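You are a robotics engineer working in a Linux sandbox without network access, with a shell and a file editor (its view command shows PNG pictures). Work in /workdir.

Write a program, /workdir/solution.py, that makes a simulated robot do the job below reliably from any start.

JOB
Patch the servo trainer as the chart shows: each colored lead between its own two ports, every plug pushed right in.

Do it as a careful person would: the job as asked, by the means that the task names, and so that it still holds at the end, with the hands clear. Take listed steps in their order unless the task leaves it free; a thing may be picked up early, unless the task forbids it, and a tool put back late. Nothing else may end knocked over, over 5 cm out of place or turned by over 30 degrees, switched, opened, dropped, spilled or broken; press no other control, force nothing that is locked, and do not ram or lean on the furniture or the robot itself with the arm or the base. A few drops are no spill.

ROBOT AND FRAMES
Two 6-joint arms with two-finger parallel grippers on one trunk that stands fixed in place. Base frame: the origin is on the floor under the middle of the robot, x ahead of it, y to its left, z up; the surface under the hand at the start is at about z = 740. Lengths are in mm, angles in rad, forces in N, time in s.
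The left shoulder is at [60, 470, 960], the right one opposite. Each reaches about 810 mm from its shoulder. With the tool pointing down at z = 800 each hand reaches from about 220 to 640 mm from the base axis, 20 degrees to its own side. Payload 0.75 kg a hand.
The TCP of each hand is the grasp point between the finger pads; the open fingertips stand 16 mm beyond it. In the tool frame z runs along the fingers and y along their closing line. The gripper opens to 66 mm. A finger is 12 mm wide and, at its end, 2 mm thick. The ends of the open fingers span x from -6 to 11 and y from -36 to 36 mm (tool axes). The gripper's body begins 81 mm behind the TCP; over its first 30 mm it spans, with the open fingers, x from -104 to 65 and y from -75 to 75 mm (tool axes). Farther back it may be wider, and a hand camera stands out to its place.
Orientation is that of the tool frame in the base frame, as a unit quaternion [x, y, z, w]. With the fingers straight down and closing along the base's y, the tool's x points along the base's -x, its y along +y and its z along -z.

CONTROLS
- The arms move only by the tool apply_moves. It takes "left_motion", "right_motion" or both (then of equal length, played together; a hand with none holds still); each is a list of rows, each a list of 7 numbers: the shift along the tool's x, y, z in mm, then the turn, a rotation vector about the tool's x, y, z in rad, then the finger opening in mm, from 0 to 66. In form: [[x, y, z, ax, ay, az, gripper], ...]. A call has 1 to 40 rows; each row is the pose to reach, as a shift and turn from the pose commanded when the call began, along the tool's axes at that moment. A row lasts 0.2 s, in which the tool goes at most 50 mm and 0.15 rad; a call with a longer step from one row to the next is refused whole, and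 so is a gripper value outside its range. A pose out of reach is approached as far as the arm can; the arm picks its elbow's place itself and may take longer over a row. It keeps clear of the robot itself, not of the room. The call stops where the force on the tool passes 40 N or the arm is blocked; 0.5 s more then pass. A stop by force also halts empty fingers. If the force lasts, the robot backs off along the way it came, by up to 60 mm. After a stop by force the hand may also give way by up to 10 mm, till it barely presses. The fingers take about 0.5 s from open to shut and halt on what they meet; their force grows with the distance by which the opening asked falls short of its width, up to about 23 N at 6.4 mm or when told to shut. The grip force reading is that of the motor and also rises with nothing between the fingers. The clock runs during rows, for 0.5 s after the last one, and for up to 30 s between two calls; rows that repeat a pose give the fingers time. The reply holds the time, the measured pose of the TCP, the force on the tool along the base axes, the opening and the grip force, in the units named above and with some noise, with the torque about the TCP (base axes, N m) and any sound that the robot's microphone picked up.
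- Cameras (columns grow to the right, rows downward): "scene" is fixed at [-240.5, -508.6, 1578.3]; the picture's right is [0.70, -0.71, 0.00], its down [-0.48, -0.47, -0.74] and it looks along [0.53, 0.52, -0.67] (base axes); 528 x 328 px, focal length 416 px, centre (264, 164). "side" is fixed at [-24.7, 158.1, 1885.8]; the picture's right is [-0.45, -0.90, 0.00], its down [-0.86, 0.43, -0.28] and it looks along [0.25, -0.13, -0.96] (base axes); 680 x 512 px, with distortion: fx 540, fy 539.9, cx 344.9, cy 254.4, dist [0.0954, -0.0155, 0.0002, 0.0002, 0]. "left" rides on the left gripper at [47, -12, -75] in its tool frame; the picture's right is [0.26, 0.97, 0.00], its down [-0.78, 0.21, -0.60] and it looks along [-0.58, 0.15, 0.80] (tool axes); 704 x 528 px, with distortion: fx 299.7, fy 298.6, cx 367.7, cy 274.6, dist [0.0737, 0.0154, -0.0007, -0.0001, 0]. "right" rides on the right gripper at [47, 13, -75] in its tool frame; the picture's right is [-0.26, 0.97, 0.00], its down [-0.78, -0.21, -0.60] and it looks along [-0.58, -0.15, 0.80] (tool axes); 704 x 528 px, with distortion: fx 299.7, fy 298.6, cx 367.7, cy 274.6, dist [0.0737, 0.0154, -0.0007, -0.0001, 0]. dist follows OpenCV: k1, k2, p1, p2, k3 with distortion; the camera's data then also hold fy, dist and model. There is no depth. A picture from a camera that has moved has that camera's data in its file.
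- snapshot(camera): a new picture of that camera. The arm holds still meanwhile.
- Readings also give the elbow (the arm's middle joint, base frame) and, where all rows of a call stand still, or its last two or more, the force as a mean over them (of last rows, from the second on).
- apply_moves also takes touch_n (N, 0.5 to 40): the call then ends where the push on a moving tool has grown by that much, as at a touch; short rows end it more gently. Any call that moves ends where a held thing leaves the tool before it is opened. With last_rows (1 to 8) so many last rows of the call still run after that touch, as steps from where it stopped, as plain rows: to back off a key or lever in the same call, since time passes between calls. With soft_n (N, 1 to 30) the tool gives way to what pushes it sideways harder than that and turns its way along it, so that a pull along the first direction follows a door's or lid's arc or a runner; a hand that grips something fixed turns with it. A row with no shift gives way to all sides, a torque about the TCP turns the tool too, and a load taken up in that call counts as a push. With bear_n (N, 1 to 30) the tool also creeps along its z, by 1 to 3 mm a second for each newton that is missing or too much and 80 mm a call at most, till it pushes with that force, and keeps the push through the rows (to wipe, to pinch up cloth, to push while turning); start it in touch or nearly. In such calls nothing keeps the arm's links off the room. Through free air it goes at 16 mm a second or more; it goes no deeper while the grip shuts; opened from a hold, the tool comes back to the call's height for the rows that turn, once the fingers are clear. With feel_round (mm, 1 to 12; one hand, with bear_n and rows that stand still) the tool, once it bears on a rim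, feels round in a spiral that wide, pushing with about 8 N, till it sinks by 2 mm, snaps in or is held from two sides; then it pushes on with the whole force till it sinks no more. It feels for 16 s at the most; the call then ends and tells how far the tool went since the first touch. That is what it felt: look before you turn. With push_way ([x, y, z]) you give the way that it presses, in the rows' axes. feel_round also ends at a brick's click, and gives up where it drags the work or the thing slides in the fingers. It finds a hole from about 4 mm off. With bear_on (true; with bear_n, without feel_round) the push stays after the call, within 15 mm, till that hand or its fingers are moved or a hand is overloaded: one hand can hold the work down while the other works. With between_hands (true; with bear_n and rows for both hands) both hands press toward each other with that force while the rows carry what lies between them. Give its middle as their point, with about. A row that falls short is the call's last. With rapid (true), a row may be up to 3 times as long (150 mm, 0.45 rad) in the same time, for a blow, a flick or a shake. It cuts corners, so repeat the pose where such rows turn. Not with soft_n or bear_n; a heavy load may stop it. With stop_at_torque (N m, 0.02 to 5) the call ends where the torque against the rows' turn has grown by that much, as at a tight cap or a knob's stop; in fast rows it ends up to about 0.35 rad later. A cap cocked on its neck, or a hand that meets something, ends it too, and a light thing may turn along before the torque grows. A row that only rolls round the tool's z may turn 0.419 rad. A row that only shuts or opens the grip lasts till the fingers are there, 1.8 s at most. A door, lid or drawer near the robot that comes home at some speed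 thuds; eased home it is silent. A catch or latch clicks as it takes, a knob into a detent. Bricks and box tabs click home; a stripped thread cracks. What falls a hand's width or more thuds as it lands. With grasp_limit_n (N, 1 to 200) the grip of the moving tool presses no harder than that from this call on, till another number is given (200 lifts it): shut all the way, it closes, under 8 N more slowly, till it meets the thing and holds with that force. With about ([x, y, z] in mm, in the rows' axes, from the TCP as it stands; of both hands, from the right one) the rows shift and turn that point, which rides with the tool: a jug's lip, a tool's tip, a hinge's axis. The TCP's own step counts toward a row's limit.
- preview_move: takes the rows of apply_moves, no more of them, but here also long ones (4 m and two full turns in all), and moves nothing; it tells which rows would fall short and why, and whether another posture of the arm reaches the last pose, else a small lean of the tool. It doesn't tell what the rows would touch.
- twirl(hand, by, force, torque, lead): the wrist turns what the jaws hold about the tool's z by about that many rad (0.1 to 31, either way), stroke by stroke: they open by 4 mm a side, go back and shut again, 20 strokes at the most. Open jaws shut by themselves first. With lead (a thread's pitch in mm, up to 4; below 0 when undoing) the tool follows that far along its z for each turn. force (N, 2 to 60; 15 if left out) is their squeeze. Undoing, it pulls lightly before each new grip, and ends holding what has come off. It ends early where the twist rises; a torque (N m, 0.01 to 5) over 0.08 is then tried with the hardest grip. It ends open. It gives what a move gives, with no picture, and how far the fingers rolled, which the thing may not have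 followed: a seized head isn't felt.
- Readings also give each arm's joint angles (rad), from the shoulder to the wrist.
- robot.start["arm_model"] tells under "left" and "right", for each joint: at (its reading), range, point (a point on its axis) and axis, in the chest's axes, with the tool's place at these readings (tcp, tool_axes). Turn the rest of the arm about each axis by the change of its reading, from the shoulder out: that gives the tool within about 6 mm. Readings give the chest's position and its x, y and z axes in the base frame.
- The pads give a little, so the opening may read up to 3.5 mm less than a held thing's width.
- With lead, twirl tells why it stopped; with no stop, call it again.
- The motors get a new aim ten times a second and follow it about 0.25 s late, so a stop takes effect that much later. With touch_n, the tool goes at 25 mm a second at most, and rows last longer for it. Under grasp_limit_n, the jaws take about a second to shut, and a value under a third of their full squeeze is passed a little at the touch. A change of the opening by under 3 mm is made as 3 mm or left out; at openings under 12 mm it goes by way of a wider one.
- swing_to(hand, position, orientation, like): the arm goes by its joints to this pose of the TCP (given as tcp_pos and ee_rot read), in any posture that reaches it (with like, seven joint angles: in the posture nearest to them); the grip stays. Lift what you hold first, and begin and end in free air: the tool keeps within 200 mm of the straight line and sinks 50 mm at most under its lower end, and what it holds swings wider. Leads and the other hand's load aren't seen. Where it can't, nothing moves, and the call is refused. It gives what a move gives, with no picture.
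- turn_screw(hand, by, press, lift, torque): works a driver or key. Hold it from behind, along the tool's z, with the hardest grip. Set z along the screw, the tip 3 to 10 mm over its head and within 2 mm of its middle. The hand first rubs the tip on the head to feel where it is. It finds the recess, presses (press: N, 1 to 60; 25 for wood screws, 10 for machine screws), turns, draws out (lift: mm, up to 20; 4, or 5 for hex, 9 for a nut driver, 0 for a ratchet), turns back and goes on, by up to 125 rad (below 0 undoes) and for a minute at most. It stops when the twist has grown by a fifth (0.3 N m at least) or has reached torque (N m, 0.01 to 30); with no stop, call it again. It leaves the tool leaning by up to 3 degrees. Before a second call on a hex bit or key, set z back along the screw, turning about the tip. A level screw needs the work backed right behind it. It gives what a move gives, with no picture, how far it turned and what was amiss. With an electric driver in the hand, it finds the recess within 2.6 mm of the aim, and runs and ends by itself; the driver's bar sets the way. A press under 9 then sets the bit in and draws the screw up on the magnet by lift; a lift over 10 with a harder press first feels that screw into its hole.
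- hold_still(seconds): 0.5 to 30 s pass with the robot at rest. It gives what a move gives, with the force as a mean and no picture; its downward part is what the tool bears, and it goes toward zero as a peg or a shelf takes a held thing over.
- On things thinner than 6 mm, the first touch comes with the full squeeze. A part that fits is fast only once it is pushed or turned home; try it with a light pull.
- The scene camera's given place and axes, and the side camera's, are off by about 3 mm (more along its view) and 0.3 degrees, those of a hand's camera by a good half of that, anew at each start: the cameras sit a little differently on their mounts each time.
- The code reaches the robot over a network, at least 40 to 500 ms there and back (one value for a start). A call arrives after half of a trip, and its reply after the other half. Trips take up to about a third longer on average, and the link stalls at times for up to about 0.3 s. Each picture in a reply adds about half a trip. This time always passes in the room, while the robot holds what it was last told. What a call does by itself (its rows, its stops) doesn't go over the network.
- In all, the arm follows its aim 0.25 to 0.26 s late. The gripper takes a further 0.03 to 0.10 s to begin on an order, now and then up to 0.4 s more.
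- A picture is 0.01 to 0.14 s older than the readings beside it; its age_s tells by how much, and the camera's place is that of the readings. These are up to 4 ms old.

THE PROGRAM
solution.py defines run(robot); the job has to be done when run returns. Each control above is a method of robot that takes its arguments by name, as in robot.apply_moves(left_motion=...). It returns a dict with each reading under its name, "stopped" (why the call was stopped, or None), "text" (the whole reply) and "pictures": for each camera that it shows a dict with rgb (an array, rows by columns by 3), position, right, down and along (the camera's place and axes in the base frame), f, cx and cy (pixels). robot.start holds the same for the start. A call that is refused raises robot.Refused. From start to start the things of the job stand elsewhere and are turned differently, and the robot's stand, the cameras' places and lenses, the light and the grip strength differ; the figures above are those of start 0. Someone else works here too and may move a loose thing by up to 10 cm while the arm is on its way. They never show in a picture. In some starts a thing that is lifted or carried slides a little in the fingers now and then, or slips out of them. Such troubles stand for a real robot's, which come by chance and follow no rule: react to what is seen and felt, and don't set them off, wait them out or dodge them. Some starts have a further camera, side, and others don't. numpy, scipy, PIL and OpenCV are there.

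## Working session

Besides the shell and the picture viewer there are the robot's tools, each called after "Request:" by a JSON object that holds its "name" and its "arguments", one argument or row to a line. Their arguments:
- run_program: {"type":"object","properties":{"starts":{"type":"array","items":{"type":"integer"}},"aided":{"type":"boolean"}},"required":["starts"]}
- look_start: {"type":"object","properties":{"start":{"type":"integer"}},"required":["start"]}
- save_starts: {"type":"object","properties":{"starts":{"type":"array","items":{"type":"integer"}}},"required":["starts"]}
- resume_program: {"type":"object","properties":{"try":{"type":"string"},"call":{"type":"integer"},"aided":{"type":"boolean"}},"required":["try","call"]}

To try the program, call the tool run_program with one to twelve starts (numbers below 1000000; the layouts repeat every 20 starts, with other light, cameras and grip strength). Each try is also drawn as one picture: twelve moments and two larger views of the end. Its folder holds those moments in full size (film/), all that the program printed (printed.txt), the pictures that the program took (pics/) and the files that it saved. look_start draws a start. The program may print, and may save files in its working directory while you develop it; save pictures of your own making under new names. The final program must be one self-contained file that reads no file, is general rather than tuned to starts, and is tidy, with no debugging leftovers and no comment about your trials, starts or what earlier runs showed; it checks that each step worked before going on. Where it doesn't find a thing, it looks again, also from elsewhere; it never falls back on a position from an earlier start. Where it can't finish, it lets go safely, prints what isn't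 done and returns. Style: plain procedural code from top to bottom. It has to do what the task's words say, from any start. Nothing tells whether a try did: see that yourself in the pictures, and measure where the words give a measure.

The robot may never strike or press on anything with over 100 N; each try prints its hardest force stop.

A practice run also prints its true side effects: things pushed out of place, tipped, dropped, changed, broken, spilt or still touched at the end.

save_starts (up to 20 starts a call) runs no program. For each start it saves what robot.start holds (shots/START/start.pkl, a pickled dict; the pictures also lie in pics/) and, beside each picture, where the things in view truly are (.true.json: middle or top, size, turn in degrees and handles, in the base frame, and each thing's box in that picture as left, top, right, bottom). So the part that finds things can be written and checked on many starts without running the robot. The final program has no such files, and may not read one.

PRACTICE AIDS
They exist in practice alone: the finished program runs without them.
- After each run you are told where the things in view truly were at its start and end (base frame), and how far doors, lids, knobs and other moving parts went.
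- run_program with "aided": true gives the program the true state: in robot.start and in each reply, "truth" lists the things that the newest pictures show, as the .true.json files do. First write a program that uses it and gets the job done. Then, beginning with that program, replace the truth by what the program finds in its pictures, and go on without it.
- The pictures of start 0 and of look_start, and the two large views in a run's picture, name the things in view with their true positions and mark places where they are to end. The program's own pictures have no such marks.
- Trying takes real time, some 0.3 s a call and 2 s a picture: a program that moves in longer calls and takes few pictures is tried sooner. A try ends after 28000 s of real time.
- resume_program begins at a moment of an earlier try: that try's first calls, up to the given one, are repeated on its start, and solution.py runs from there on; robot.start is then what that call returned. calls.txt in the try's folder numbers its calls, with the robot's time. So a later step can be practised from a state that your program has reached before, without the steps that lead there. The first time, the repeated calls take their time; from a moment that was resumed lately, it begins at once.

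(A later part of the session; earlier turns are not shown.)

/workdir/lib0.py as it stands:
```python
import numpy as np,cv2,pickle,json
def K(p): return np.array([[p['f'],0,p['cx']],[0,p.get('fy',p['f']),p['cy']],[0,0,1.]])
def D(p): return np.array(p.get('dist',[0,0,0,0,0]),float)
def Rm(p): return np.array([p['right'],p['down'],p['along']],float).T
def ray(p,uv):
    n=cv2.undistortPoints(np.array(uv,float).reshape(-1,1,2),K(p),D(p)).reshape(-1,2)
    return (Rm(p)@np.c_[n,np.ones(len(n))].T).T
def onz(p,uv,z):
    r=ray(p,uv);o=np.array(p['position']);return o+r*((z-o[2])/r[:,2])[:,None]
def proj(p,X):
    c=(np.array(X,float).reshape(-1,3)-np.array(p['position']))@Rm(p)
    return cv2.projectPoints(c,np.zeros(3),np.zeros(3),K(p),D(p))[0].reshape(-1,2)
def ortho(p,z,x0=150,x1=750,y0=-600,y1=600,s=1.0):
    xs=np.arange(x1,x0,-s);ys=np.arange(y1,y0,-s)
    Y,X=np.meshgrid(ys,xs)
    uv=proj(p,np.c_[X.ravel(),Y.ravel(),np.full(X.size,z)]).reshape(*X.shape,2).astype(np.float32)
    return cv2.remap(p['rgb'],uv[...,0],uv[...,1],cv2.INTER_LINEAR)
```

Request:
{"name": "run_program", "arguments": {
  "starts": [0],
  "aided": true
}}

```text
start 0: the program ran to its end; ended at 34 s after 34 calls; force stops 0; side effects: none; picture: runs/002_start0/film.png
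truly, at the start (base frame, mm): red lead middle [226.0, 364.0, 743.0]; red plug middle [236.0, 517.0, 747.0], turned 167.0 degrees; red plug middle [214.0, 212.0, 747.0], turned 6.0 degrees; yellow lead middle [396.0, -269.0, 743.0]; yellow plug middle [408.0, -117.0, 747.0], turned 166.0 degrees; yellow plug middle [386.0, -422.0, 747.0], turned 166.0 degrees; blue lead middle [297.0, -177.0, 743.0]; blue plug middle [286.0, -24.0, 747.0], turned 177.0 degrees; blue plug middle [317.0, -329.0, 747.0], turned 14.0 degrees; black lead middle [288.0, 334.0, 743.0]; black plug middle [298.0, 487.0, 747.0], turned 3.0 degrees; black plug middle [269.0, 182.0, 747.0], turned 166.0 degrees; green lead middle [413.0, -57.0, 743.0]; green plug middle [394.0, 205.0, 747.0], turned 175.0 degrees; green plug middle [434.0, -320.0, 747.0], turned 175.0 degrees; orange lead middle [373.0, 47.0, 743.0]
truly, at the end (base frame, mm): red lead middle [226.0, 364.0, 743.0]; red plug middle [236.0, 517.0, 747.0], turned 167.0 degrees; red plug middle [214.0, 212.0, 747.0], turned 6.0 degrees; yellow lead middle [396.0, -269.0, 743.0]; yellow plug middle [408.0, -117.0, 747.0], turned 166.0 degrees; yellow plug middle [386.0, -422.0, 747.0], turned 166.0 degrees; blue lead middle [297.0, -177.0, 743.0]; blue plug middle [286.0, -24.0, 747.0], turned 177.0 degrees; blue plug middle [317.0, -329.0, 747.0], turned 14.0 degrees; black lead middle [288.0, 334.0, 743.0]; black plug middle [298.0, 487.0, 747.0], turned 3.0 degrees; black plug middle [269.0, 182.0, 747.0], turned 166.0 degrees; green lead middle [413.0, -57.0, 743.0]; green plug middle [394.0, 205.0, 747.0], turned 175.0 degrees; green plug middle [434.0, -320.0, 747.0], turned 175.0 degrees; orange lead middle [373.0,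 47.0, 743.0]
moment', 'right_opening', 'right_grip_force', 'right_joint angles', 'right_elbow', 'chest position', 'chest axes', 'truth', 'pictures', 'arm_model']) ['Refused', 'start']
left [300, 400, 1000] [300.8, 397.9, 997.9] [ 0.11  0.57 -0.11] None [] [7.8, -3.6, 2.3] 2.0
time: 2.0
left_tcp_pos: [300.8, 397.9, 997.9]
left_ee_rot: [-0.001, 1.0, -0.001, -0.005]
left_ft_force: [7.8, -3.6, 2.3]
left_moment: [0.16, 0.24, 0.0]
left_opening: 66.1
left_grip_force: 0.1
left_joint angles: [0.286, -0.325, 0.0, 2.117, 0.005, 1.36, 0.286]
left_elbow: [21.9, 480.9, 1263.1]
right_tcp_pos: [340.1, -96.5, 1003.6]
right_ee_rot: [-0.001, 1.0, -0.006, -0.003]
right_ft_force: [0.3, 1.8, 0.9]
right_moment: [-0.1, 0.17, 0.02]
right_opening: 66.1
right_grip_force: 0.0
right_joint angles: [0.929, 0.393, 0.0, 1.216, -0.002, 1.546, 0.927]
right_elbow: [162.1, -334.2, 1214.8]
left joints allow a turn about the tool's z of: [3.316, -2.793]
chest position: [-0.1, 0.1, 959.8]
chest axes: [[1.0, 0.0, 0.0], [0.0, 1.0, 0.0], [0.0, 0.0, 1.0]]
right [330, -100, 900] [331.9, -97.7, 909.7] [-0.8  -0.57 -0.23] None [] [2.1, 2.0, 4.3] 3.5
taken dict_keys(['stopped', 'text', 'taken', 'truth', 'pictures'])
right [380, -100, 850] [379.9, -99.5, 849.5] [0.08 0.3  0.45] None [] [1.9, 2.7, 4.5] 5.3
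right [420, -100, 800] [414.0, -104.1, 793.8] [ 0.66  0.42 -0.23] None [] [-7.3, -9.5, 2.9] 6.8
right [420, -100, 800] [421.7, -98.6, 800.0] [ 0.   -0.34 -0.11] None [] [-11.3, -11.7, 1.1] 8.4
right [420, -100, 800] [421.0, -104.2, 784.2] [ 0.99  1.28 -0.67] None [] [8.6, 9.8, -6.0] 10.6
right [420, -200, 800] [418.6, -194.1, 800.8] [-0.41 -0.39  0.31] None [] [7.5, 8.0, -5.3] 12.2
right [380, 50, 850] [380.4, 44.7, 865.8] [-0.75 -0.87  0.37] None [] [-8.7, -19.5, -1.4] 14.8
right [300, -60, 850] [299.8, -59.2, 835.6] [ 1.72  0.46 -0.11] None [] [7.1, 12.0, -2.1] 16.6
right [286, -34, 800] [287.2, -34.8, 816.9] [ 0.65 -1.62 -0.  ] None [] [-5.1, -10.1, 3.1] 20.4
right [286, -34, 770] [284.9, -33.7, 770.8] [ 0.    0.   -0.16] None [] [-4.1, -11.1, 2.7] 22.2
right [330, -300, 950] [334.6, -296.7, 941.8] [ 0.11  1.03 -0.34] None [] [8.0, 6.7, -0.3] 26.0
left [380, 300, 850] [383.0, 303.9, 857.9] [ 0.13 -0.85  0.09] None [] [1.3, 0.2, 3.9] 28.2
left [420, 300, 800] [415.0, 298.6, 795.8] [-0.17  0.55  0.38] None [] [-6.0, 2.3, 3.5] 29.7
left [420, 300, 800] [420.6, 299.7, 798.1] [-0.13  0.08 -0.09] None [] [-5.9, 1.7, 0.5] 30.9
left [400, 150, 950] [401.4, 152.7, 940.6] [-1.11  0.57  0.3 ] None [] [-0.8, 2.5, -4.2] 33.3
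```

```bash
cd /workdir; ls runs/002_start0 runs/002_start0/pics; cat runs/002_start0/calls.txt | head -8; cat >> lib0.py <<'E'
def mont(ims,n,name,sz=None):
    sz=sz or ims[0].shape[1::-1]
    ims=[cv2.resize(i,sz,interpolation=cv2.INTER_AREA) if i.shape[1::-1]!=tuple(sz) else i for i in ims]
    while len(ims)%n: ims.append(ims[0]*0)
    cv2.imwrite(name,np.vstack([np.hstack(ims[i:i+n]) for i in range(0,len(ims),n)])[:,:,::-1])
E
python3 -c "
from lib0 import *
L=pickle.load(open('runs/002_start0/log.pkl','rb'))
P=[list(r['pictures'].values())[0] for r in L]
mont([P[i]['rgb'] for i in (0,2,3,4)],2,'v/a.png')
mont([P[i]['rgb'] for i in (5,6,9,12)],2,'v/b.png')
"
```

```text
runs/002_start0:
calls.txt
film
film.png
log.pkl
pics
printed.txt
solution.py

runs/002_start0/pics:
000_left.json
000_left.png
000_right.json
000_right.png
000_scene.json
000_scene.png
000_side.json
000_side.png
003_right.json
003_right.png
004_side.json
004_side.png
007_right.json
007_right.png
009_right.json
009_right.png
011_right.json
011_right.png
014_right.json
014_right.png
016_right.json
016_right.png
018_right.json
018_right.png
021_right.json
021_right.png
023_right.json
023_right.png
024_side.json
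024_side.png
025_scene.json
025_scene.png
027_right.json
027_right.png
030_right.json
030_right.png
032_left.json
032_left.png
034_left.json
034_left.png
036_left.json
036_left.png
039_left.json
039_left.png
1 2.0 s apply_moves
2 3.5 s apply_moves
3 3.6 s snapshot
4 3.8 s snapshot
5 5.3 s apply_moves
6 5.5 s snapshot
7 6.8 s apply_moves
8 6.9 s snapshot
```

View /workdir/v/a.png

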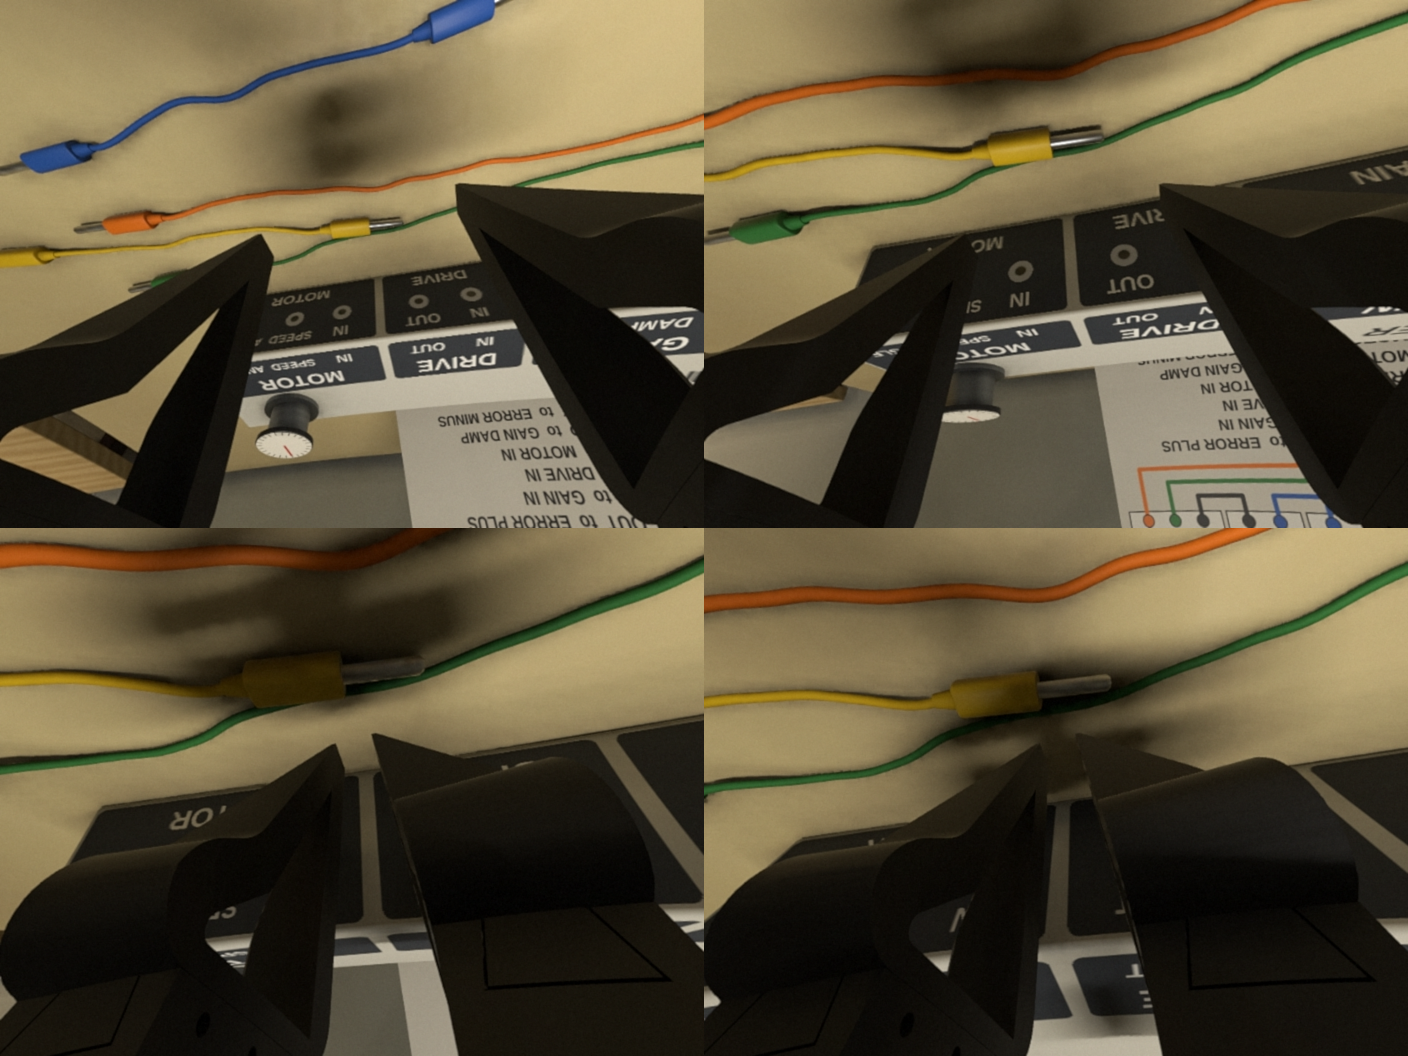

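View /workdir/v/b.png

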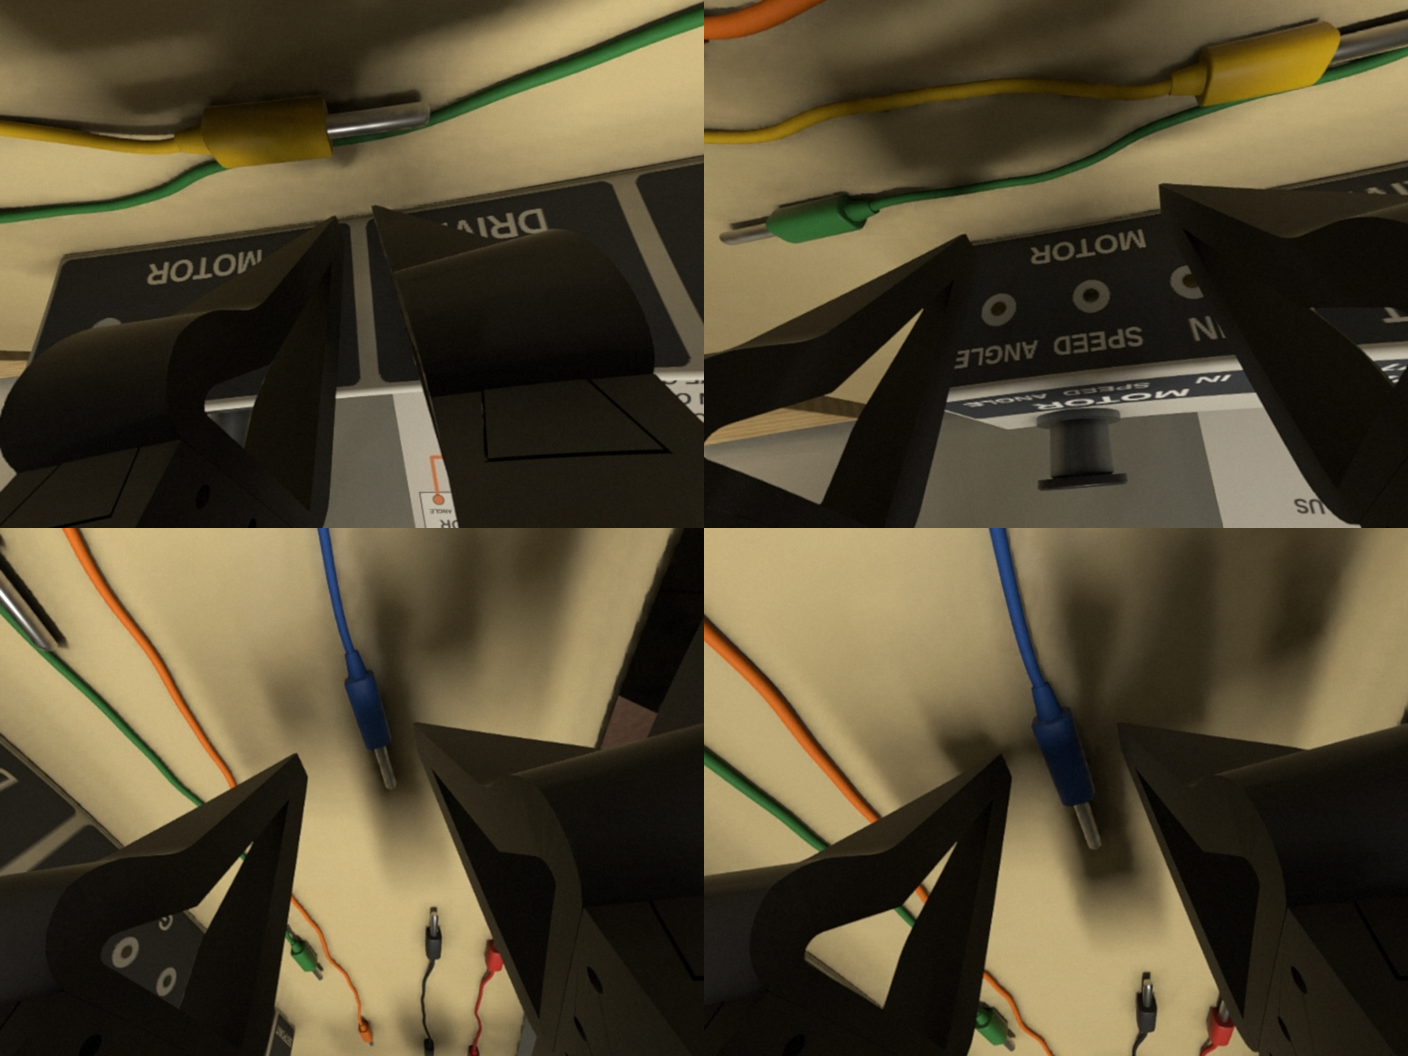

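```bash
cd /workdir; python3 -c "
from lib0 import *
L=pickle.load(open('runs/002_start0/log.pkl','rb'))
P=[list(r['pictures'].values())[0] for r in L]
mont([P[i]['rgb'] for i in (7,8,14,17)],2,'v/a.png')
s=pickle.load(open('shots/0/start.pkl','rb'))
def front(p,x,s=.5):
    ys=np.arange(430,-300,-s);zs=np.arange(840,730,-s)
    Y,Z=np.meshgrid(ys,zs)
    uv=proj(p,np.c_[np.full(Y.size,x),Y.ravel(),Z.ravel()]).reshape(*Y.shape,2).astype(np.float32)
    return np.clip(cv2.remap(p['rgb'],uv[...,0],uv[...,1],cv2.INTER_CUBIC)*1.8,0,255).astype(np.uint8)
cv2.imwrite('v/b.png',np.vstack([front(P[i],474) for i in (11,10,0,7,8,14,17)])[:,:,::-1])
"
```

```text
(no output)
```

View /workdir/v/a.png

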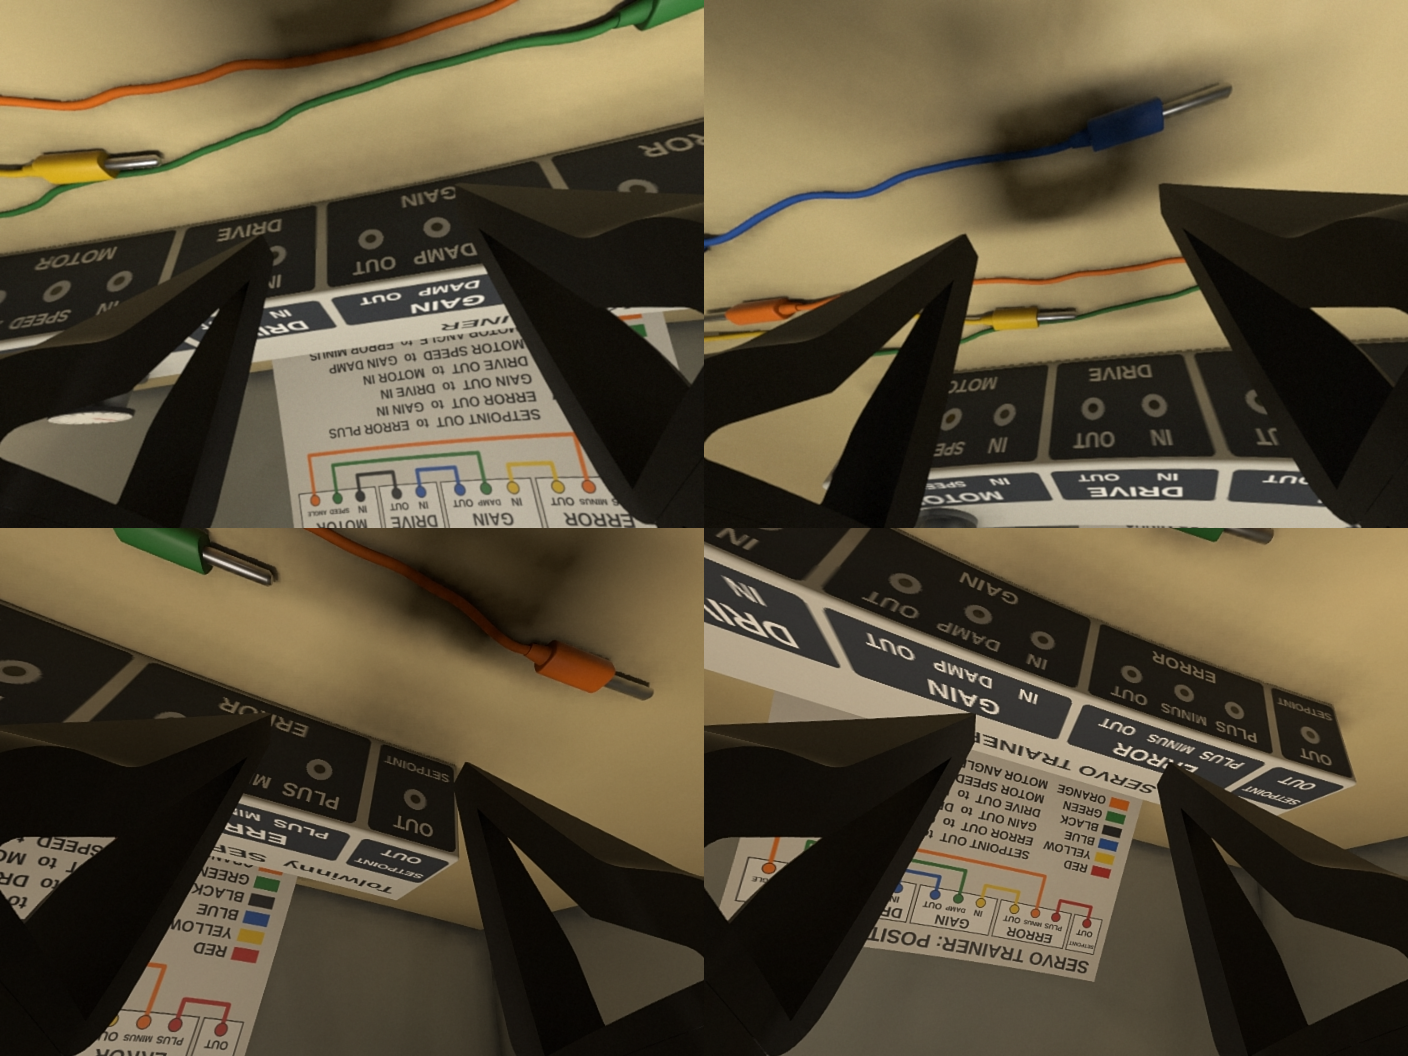

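View /workdir/v/b.png

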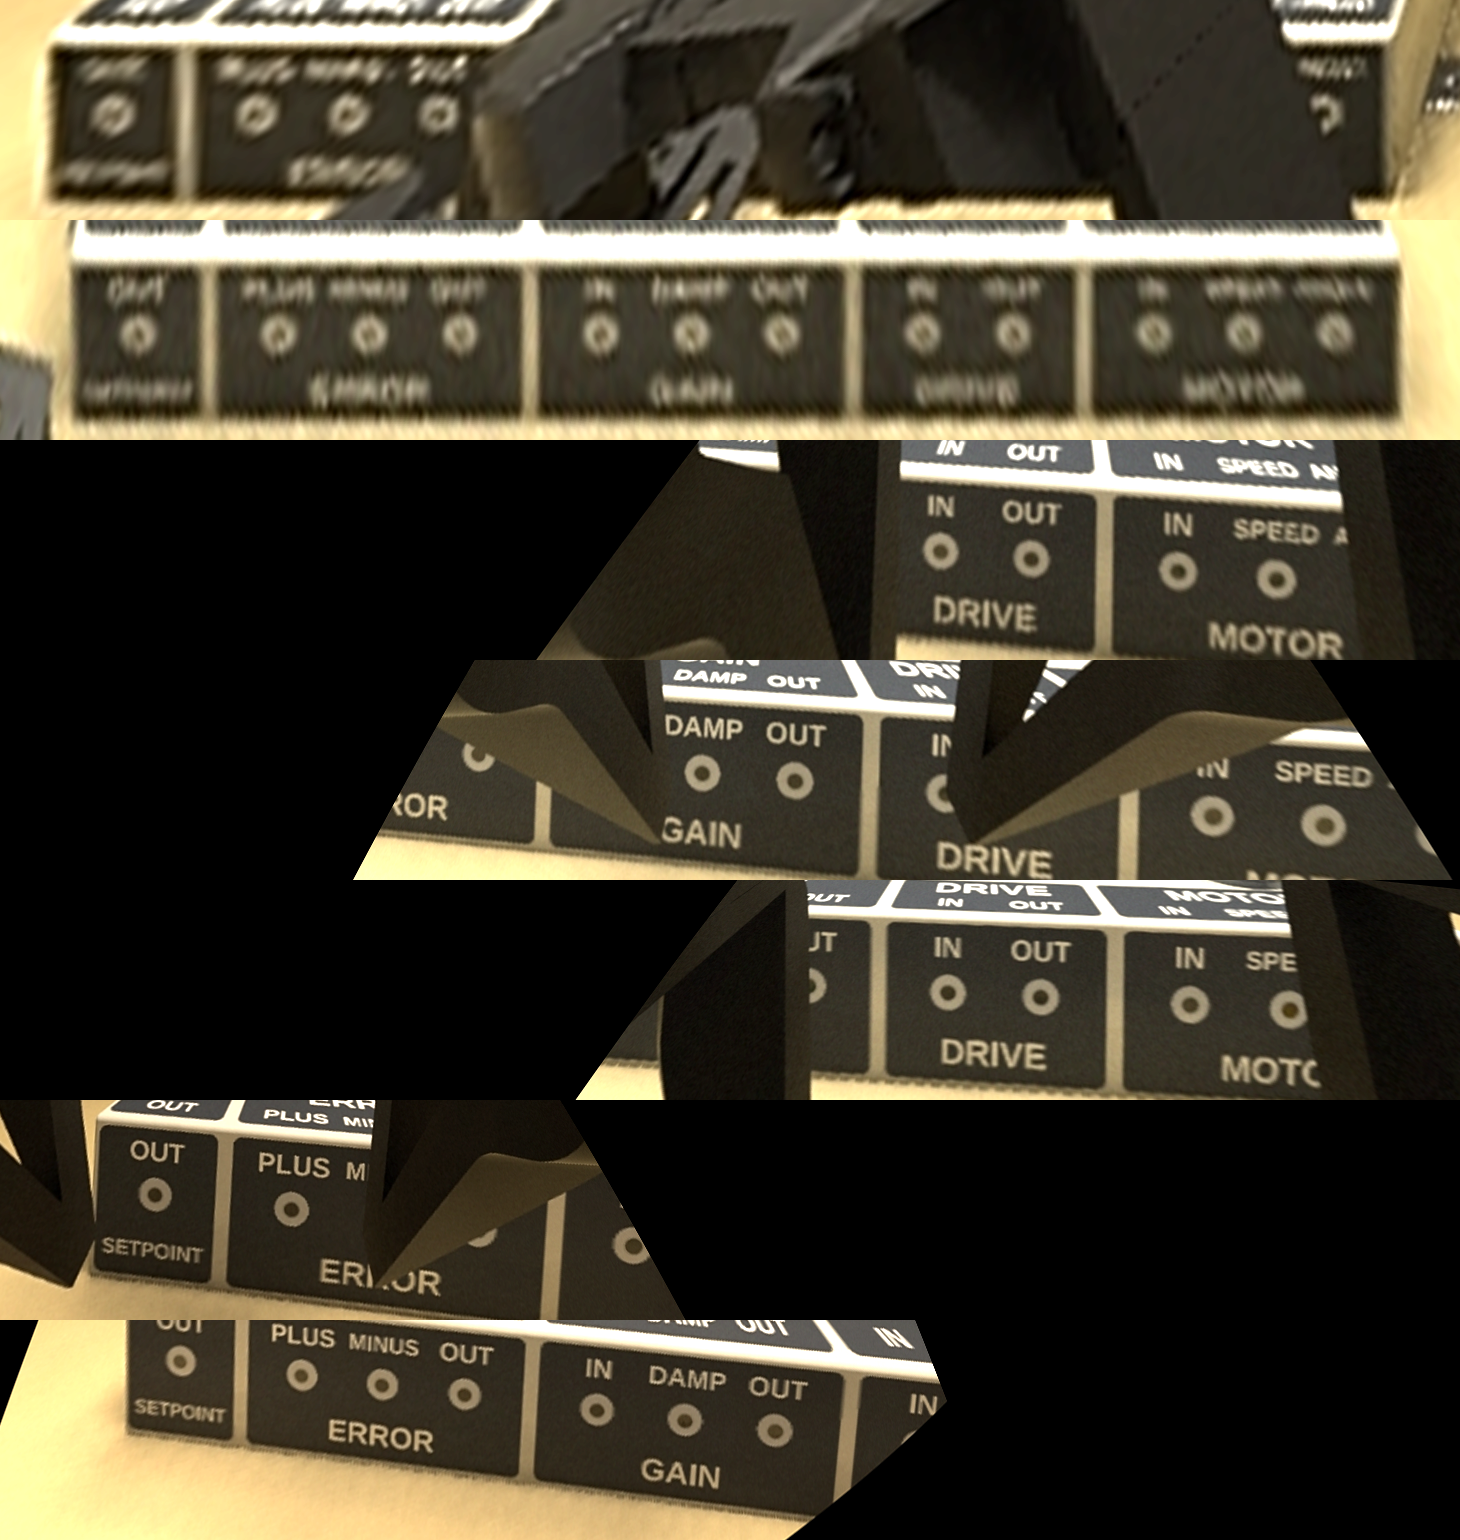

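```bash
cd /workdir; cat > fit0.py <<'E'
from lib0 import *
from scipy.spatial.transform import Rotation as Rot
from scipy.optimize import least_squares
from scipy import ndimage as ndi
OFF=np.array([0,70,115,160,230,275,320,390,435,505,550,595.]);PY=297.5-OFF
def pj(p,c):
    x=c[...,0]/c[...,2];y=c[...,1]/c[...,2];k1,k2,p1,p2,_=D(p);r=x*x+y*y;g=1+k1*r+k2*r*r
    return np.stack([p['f']*(x*g+2*p1*x*y+p2*(r+2*x*x))+p['cx'],p.get('fy',p['f'])*(y*g+p1*(r+2*y*y)+2*p2*x*y)+p['cy']],-1)
def tex(p,R,t,face,H=80,s=.5):
    ys=np.arange(350,-350,-s)
    if face=='f':
        Y,Z=np.meshgrid(ys,np.arange(90,-10,-s));X=Y*0
    else:
        Y,X=np.meshgrid(ys,np.arange(120,-10,-s));Z=Y*0+H
    c=np.stack([X,Y,Z],-1)@R.T+t
    uv=pj(p,c).astype(np.float32);uv[c[...,2]<10]=-10
    return cv2.remap(p['rgb'],uv[...,0],uv[...,1],cv2.INTER_CUBIC)
if __name__=='__main__':
    L=pickle.load(open('runs/002_start0/log.pkl','rb'))
    P=[list(r['pictures'].values())[0] for r in L]
    p=P[17]
    uv=np.array([[1310,735],[1235,710],[1183,693],[1132,674],[1043,640],[978,614],[905,582]],float)-[704,528]
    X=np.c_[np.zeros(7),PY[:7],np.full(7,42)]
    uv=np.r_[uv,[[1354-704,780-528],[1090-704,623-528]]];X=np.r_[X,[[0,330,80],[0,102.5,0]]]
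    R0=Rm(p).T;t0=R0@(np.array([474,64,740])-p['position'])
    f=lambda x:(pj(p,X@(Rot.from_rotvec(x[:3]).as_matrix()@R0).T+t0+x[3:])-uv).ravel()
    s=least_squares(f,np.zeros(6));print(np.degrees(s.x[:3]),s.x[3:],s.fun.round(1))
    R=Rot.from_rotvec(s.x[:3]).as_matrix()@R0;t=t0+s.x[3:]
    im=np.vstack([tex(p,R,t,'t'),tex(p,R,t,'f')])
    cv2.imwrite('v/a.png',im[:,:,::-1])
E
python3 fit0.py
```

```text
[-4.38734253 -2.63830438  3.0783425 ] [0.74400994 5.74540862 2.91977618] [-2.5 -1.3 -1.8 -0.5  0.5 -0.5 -0.6 -0.3 -0.4  0.  -0.   0.  -1.   0.6
  1.8  1.4  4.3  0.2]
```

View /workdir/v/a.png

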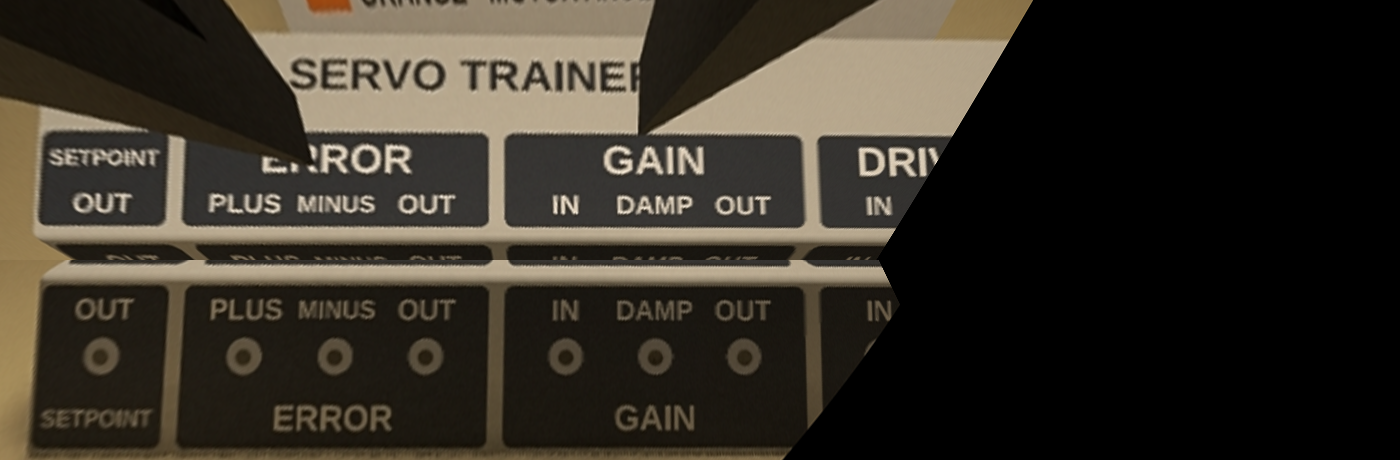

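```bash
cd /workdir; cat > fit1.py <<'E'
from fit0 import *
import sys
MODS=[(0,0),(1,3),(4,6),(7,8),(9,11)]
G0=np.array([31,3,77,9,80,7,52,31,70,0.0,0.])  # half, zb, zt, ring r, H, xa, xb, half top, gap, ring x, bias
def model(g):
    half,zb,zt,rr,H,xa,xb,ht,gap,rx,_=g
    off=np.cumsum([0,gap,45,45,gap,45,45,gap,45,gap,45,45]);py=off[-1]/2-off
    P=[];N=[]
    for y in py:
        for a in np.arange(16)*np.pi/8:
            d=np.array([0,np.cos(a),np.sin(a)]);P.append(np.array([rx,y,42])+rr*d);N.append(-d)
    for a,b in MODS:
        n=int((PY[a]-PY[b]+50)/5)
        for u in np.linspace(0,1,n):
            y=py[a]+half-6+u*(py[b]-py[a]-2*half+12)
            P+=[[0,y,zt],[xa,y,H],[xb,y,H]];N+=[[0,0,1],[-1,0,0],[1,0,0]]
            P+=[[0,y,zb]];N+=[[0,0,-1]]
        for u in np.linspace(.1,.9,14):
            for y,s in((py[a],1),(py[b],-1)):
                if (a==0 and s==1) or (b==11 and s==-1): continue
                P+=[[0,y+s*half,zb+u*(zt-zb)],[xa+u*(xb-xa),y+s*ht,H]];N+=[[0,s,0]]*2
    return np.array(P,float),np.array(N,float)
def find(p,gray,R,t,P,N,L,mask=None):
    F=np.where((P[:,:1]>3),[0,0,1.],[-1.,0,0]);T=np.cross(F,N)
    c=P@R.T+t;ok=(c[:,2]>20)&(((F@R.T)*c).sum(1)/np.linalg.norm(c,axis=1)<-.15)&(np.abs(c[:,:2]).max(1)<1.4*c[:,2])
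    c[~ok]=[0,0,100]
    u=pj(p,c);tt=pj(p,c+.1*T@R.T)-u;nn=pj(p,c+.1*N@R.T)-u
    n=np.c_[-tt[:,1],tt[:,0]];n/=np.linalg.norm(n,axis=1)[:,None]+1e-9;n*=np.sign((n*nn).sum(1))[:,None]
    s=np.arange(-L-.5,L+.6,.5);q=(u[:,None]+s[None,:,None]*n[:,None]).astype(np.float32)
    pr=cv2.remap(gray,q[...,0],q[...,1],cv2.INTER_LINEAR,borderValue=np.nan)
    ok&=np.isfinite(pr).all(1)
    pr=np.nan_to_num(pr);d=(pr[:,2:]-pr[:,:-2]);k=np.clip(d.argmax(1),1,d.shape[1]-2);i=np.arange(len(k))
    a,b,cc=d[i,k-1],d[i,k],d[i,k+1];ok&=(b>=a)&(b>=cc)&(b>.1*pr[i,k+1])&(b>4)
    o=s[1:-1][k]+.25*(a-cc)/np.minimum(a-2*b+cc,-1e-6)
    return ok,u+o[:,None]*n,n
def track(p,R,t,g,Ls=(8,6,4,3,2,2)):
    gray=cv2.GaussianBlur(p['rgb'].astype(np.float32).mean(2),(0,0),.7);P,N=model(g)
    for L in Ls:
        ok,q,n=find(p,gray,R,t,P,N,L)
        f=lambda x:((pj(p,(P[ok]@R.T+t)@Rot.from_rotvec(x[:3]).as_matrix().T+x[3:])-q[ok])*n[ok]).sum(1)
        s=least_squares(f,np.zeros(6),loss='cauchy',f_scale=L/6,x_scale=[.01]*3+[1]*3)
        Q=Rot.from_rotvec(s.x[:3]).as_matrix();R=Q@R;t=Q@t+s.x[3:]
    return R,t,ok,q,n,s.fun
if __name__=='__main__':
    L=pickle.load(open('runs/002_start0/log.pkl','rb'))
    P=[list(r['pictures'].values())[0] for r in L]
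    T0=np.array([474,64,740.])
    def start(p,E=np.eye(3),e=np.zeros(3)):
        R0=Rm(p).T;return E@R0,E@R0@(T0-p['position'])+e
    out={}
    for i in (10,11):
        R,t,ok,q,n,r=track(P[i],*start(P[i]),G0,(4,3,2,2));out[i]=(R,t)
        print(i,ok.sum(),np.median(abs(r)),Rm(P[i])@t+P[i]['position'],np.degrees(Rot.from_matrix(Rm(P[i])@R).as_rotvec()))
    rng=np.random.default_rng(0)
    for i in (17,14,15,0,2,6,7,8,13,5,3,4):
        p=P[i];best=None
        gray=cv2.GaussianBlur(p['rgb'].astype(np.float32).mean(2),(0,0),.7);M,N=model(G0)
        c=[]
        for k in range(1500):
            E=Rot.from_rotvec(np.radians(rng.normal(0,3,3))).as_matrix();e=rng.normal(0,3,3)+(np.eye(3)-E)@[0,0,89.]*rng.uniform(0,1)
            R,t=start(p,E,e);c.append((find(p,gray,R,t,M,N,3)[0].sum(),k,R,t))
        c.sort(key=lambda a:-a[0])
        for _,_,R,t in c[:6]:
            o=track(p,R,t,G0);sc=(abs(o[5])<.7).sum()
            if best is None or sc>best[0]:best=(sc,o)
        R,t,ok,q,n,r=best[1];out[i]=(R,t)
        print(i,best[0],ok.sum(),np.median(abs(r)).round(2),(Rm(p)@t+p['position']).round(1),np.degrees(Rot.from_matrix(R@Rm(p)).as_rotvec()).round(2))
    g=G0.copy();ids=[i for i in out if i not in(3,4)]
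    for it in range(3):
        O={i:track(P[i],*out[i],g,(3,2)) for i in ids}
        def f(x):
            M,N=model(x[:11]);r=[]
            for k,i in enumerate(ids):
                R,t,ok,q,n,_=O[i];y=x[11+6*k:17+6*k]
                r.append(((pj(P[i],(M[ok]@R.T+t)@Rot.from_rotvec(y[:3]).as_matrix().T+y[3:])-q[ok])*n[ok]).sum(1)+x[10])
            return np.concatenate(r)
        s=least_squares(f,np.r_[g,np.zeros(6*len(ids))],loss='cauchy',f_scale=.3,x_scale='jac',max_nfev=15);g=s.x[:11];print(g.round(2),np.median(abs(s.fun)))
        for i in ids: out[i]=track(P[i],*O[i][:2],g,(3,2))[:2]
    pickle.dump((out,g),open('fit1.pkl','wb'))
    for i in out:
        R,t=out[i];p=P[i];print(i,(Rm(p)@t+p['position']).round(1),np.degrees(Rot.from_matrix(R@Rm(p)).as_rotvec()).round(2),(-R.T@t+T0-p['position']).round(1))
    cv2.imwrite('v/a.png',np.clip(1.5*np.vstack([tex(P[i],*out[i],'f',g[4]) for i in (10,17,14,7,8,6,5)]),0,255)[:,:,::-1])
E
time python3 fit1.py
```

```text
10 868 0.22184585648811087 [469.3934146   62.39685793 748.22298766] [0.22492278 1.45073321 0.12742702]
11 447 0.2506720329166345 [431.07228153  32.19679985 787.05765377] [-1.73019309 -0.01211778 -1.56216999]
17 359 425 0.3 [478.5  66.7 742.3] [-3.32 -1.77  3.67]
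14 175 197 0.24 [461.1  59.8 731.1] [-3.11 -2.36  4.2 ]
15 129 143 0.23 [456.5  57.6 731.4] [-1.5  -2.34  4.65]
0 233 260 0.2 [479.7  52.2 746.5] [-2.3  -1.2   3.78]
2 201 209 0.15 [472.   57.8 752.3] [-0.34 -1.94  3.69]
6 74 96 0.29 [476.3  57.2 754.1] [-0.23  0.08  2.83]
7 231 279 0.27 [469.3  57.6 744.3] [-1.16 -1.54  3.65]
8 255 309 0.25 [478.4  48.6 744.6] [-1.03 -1.63  3.75]
13 62 80 0.25 [492.3  43.  751. ] [-0.91 -3.86  4.21]
5 105 107 0.19 [478.6  57.3 743.7] [ 0.28 -1.98  3.61]
3 93 99 0.09 [480.5  56.8 741.4] [ 0.5  -2.43  3.51]
4 84 97 0.36 [480.9  56.4 746.6] [ 1.51 -2.58  4.34]
[ 3.116e+01  1.790e+00  7.572e+01  8.640e+00  8.033e+01  4.930e+00
  5.450e+01  3.109e+01  7.026e+01 -5.000e-02  4.000e-02] 0.12560500072638153
[ 3.108e+01 -7.200e-01  7.570e+01  8.600e+00  8.022e+01  4.970e+00
  5.455e+01  3.102e+01  7.005e+01 -8.000e-02  1.000e-02] 0.1185721707802619
[ 3.109e+01 -7.900e-01  7.569e+01  8.600e+00  8.020e+01  4.940e+00
  5.453e+01  3.101e+01  7.003e+01 -8.000e-02  1.000e-02] 0.1078288446574352
10 [470.7  62.3 748. ] [-0.72  0.19 -0.14] [-11.3   4.8 -14.8]
11 [461.   61.1 755. ] [-0.95 -0.3   0.54] [ -1.4  -2.1 -31. ]
17 [477.7  66.7 742.7] [-2.12 -1.45  3.9 ] [-0.2  4.4 -2.7]
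14 [459.9  60.1 730.7] [-0.79 -1.44  4.65] [ 0.5  4.  -2.9]
15 [457.1  57.5 731.3] [-0.39 -1.64  4.67] [ 1.3  4.2 -3.2]
0 [477.3  52.2 746.1] [ 1.29 -1.91  3.34] [ 1.3  2.5 -8. ]
2 [472.6  57.5 751.8] [ 1.55 -2.19  3.39] [  6.7   1.8 -10.6]
6 [486.6  56.7 751.9] [ 0.43 -2.24  3.53] [ 2.5  2.1 -5. ]
7 [468.2  57.4 744.3] [ 0.96 -1.99  3.39] [ 3.3  3.2 -6.6]
8 [476.6  48.8 745. ] [ 0.83 -1.91  3.43] [ 2.7  2.1 -6. ]
13 [492.5  51.3 748.8] [ 1.1  -1.83  3.35] [-0.3  3.2 -7.7]
5 [479.8  57.3 744.3] [ 0.38 -3.01  3.7 ] [4.4 0.7 1.7]
3 [480.5  56.8 741.4] [ 0.5  -2.43  3.51] [3.1 1.4 2.1]
4 [480.9  56.4 746.6] [ 1.51 -2.58  4.34] [ 3.   0.7 -6.6][ WARN:0@30.303] global loadsave.cpp:1063 imwrite_ Unsupported depth image for selected encoder is fallbacked to CV_8U.

real	0m30.716s
user	0m33.172s
sys	0m0.250s
```

View /workdir/v/a.png

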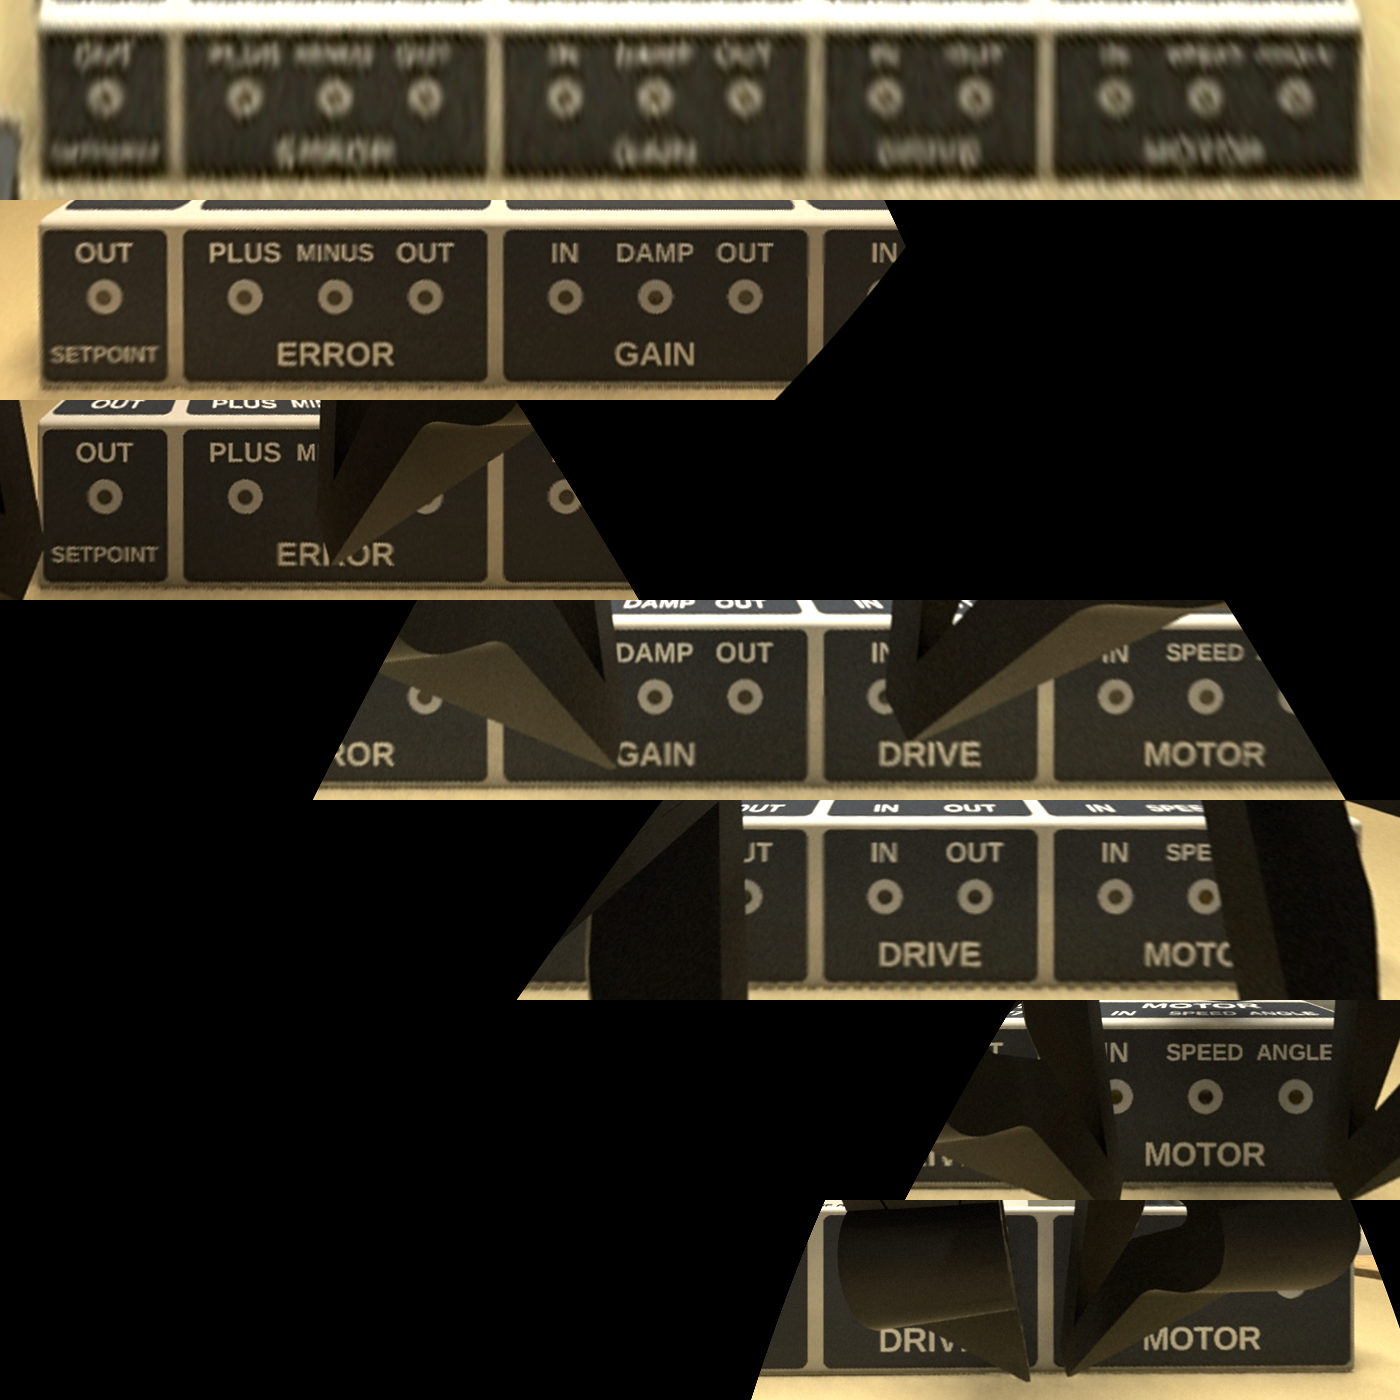

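```bash
cd /workdir; cat > solution.py <<'E'
import numpy as np, pickle, os, time
from scipy.spatial.transform import Rotation as Rot
DOWN=np.diag([-1.,1,-1])
def pose(yaw,tilt,roll=0):
    return Rot.from_euler('ZXY',[yaw,roll,-tilt],degrees=True).as_matrix()@DOWN
def run(robot):
    print(os.getcwd(),os.cpu_count())
    log=[];cmd={}
    def swing(h,p,R):
        r=robot.swing_to(hand=h,position=list(map(float,p)),orientation=Rot.from_matrix(R).as_quat().tolist())
        cmd[h]=(np.array(p,float),R);log.append(('swing',h,cmd[h],r));print(r['text'][:200],r['stopped'])
    def go(h,p,R,g=66,hold=1,step=35):
        p0,R0=cmd[h]
        d=R0.T@(np.array(p)-p0);w=Rot.from_matrix(R0.T@R).as_rotvec()
        n=int(max(np.linalg.norm(d)/step,np.linalg.norm(w)/.12))+1
        rows=[[*(d*k/n),*(w*k/n),g] for k in range(1,n+1)]
        rows+=[rows[-1]]*hold
        r=robot.apply_moves(**{h+'_motion':[[float(x) for x in a] for a in rows]})
        cmd[h]=(np.array(p,float),R);log.append(('go',h,cmd[h],r))
        if r['stopped']:print(r['stopped'])
    def look(c):
        log.append(('pic',c,None,robot.snapshot(camera=c)))
    swing('left',[300,450,1000],pose(0,0))
    swing('right',[370,-100,870],pose(0,20))
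    t0=time.time()
    for ax in range(3):
        for v in [2,4,6,8,10,13,16,20,18,16,14,12,10,8,6,4,2,0,-3,-6,-9]:
            go('right',np.array([370,-100,870.])+np.eye(3)[ax]*v,pose(0,20))
    print(time.time()-t0);t0=time.time()
    rng=np.random.default_rng(1)
    for h,s in (('right',-1),('left',1)):
        for k in range(22):
            p=[rng.uniform(280,400),s*rng.uniform(-20,300)+30,rng.uniform(810,920)]
            go(h,p,pose(rng.uniform(-35,35),rng.uniform(0,35),rng.uniform(-15,15)),hold=3);look(h)
        go(h,[300,s*450,1000],pose(0,0))
    print(time.time()-t0)
    look('side');look('scene')
    print(robot.preview_move(right_motion=[[-400,400,0,0,0,0,66]])['text'])
    pickle.dump(log,open('log.pkl','wb'))
E
```

```text
(no output)
```

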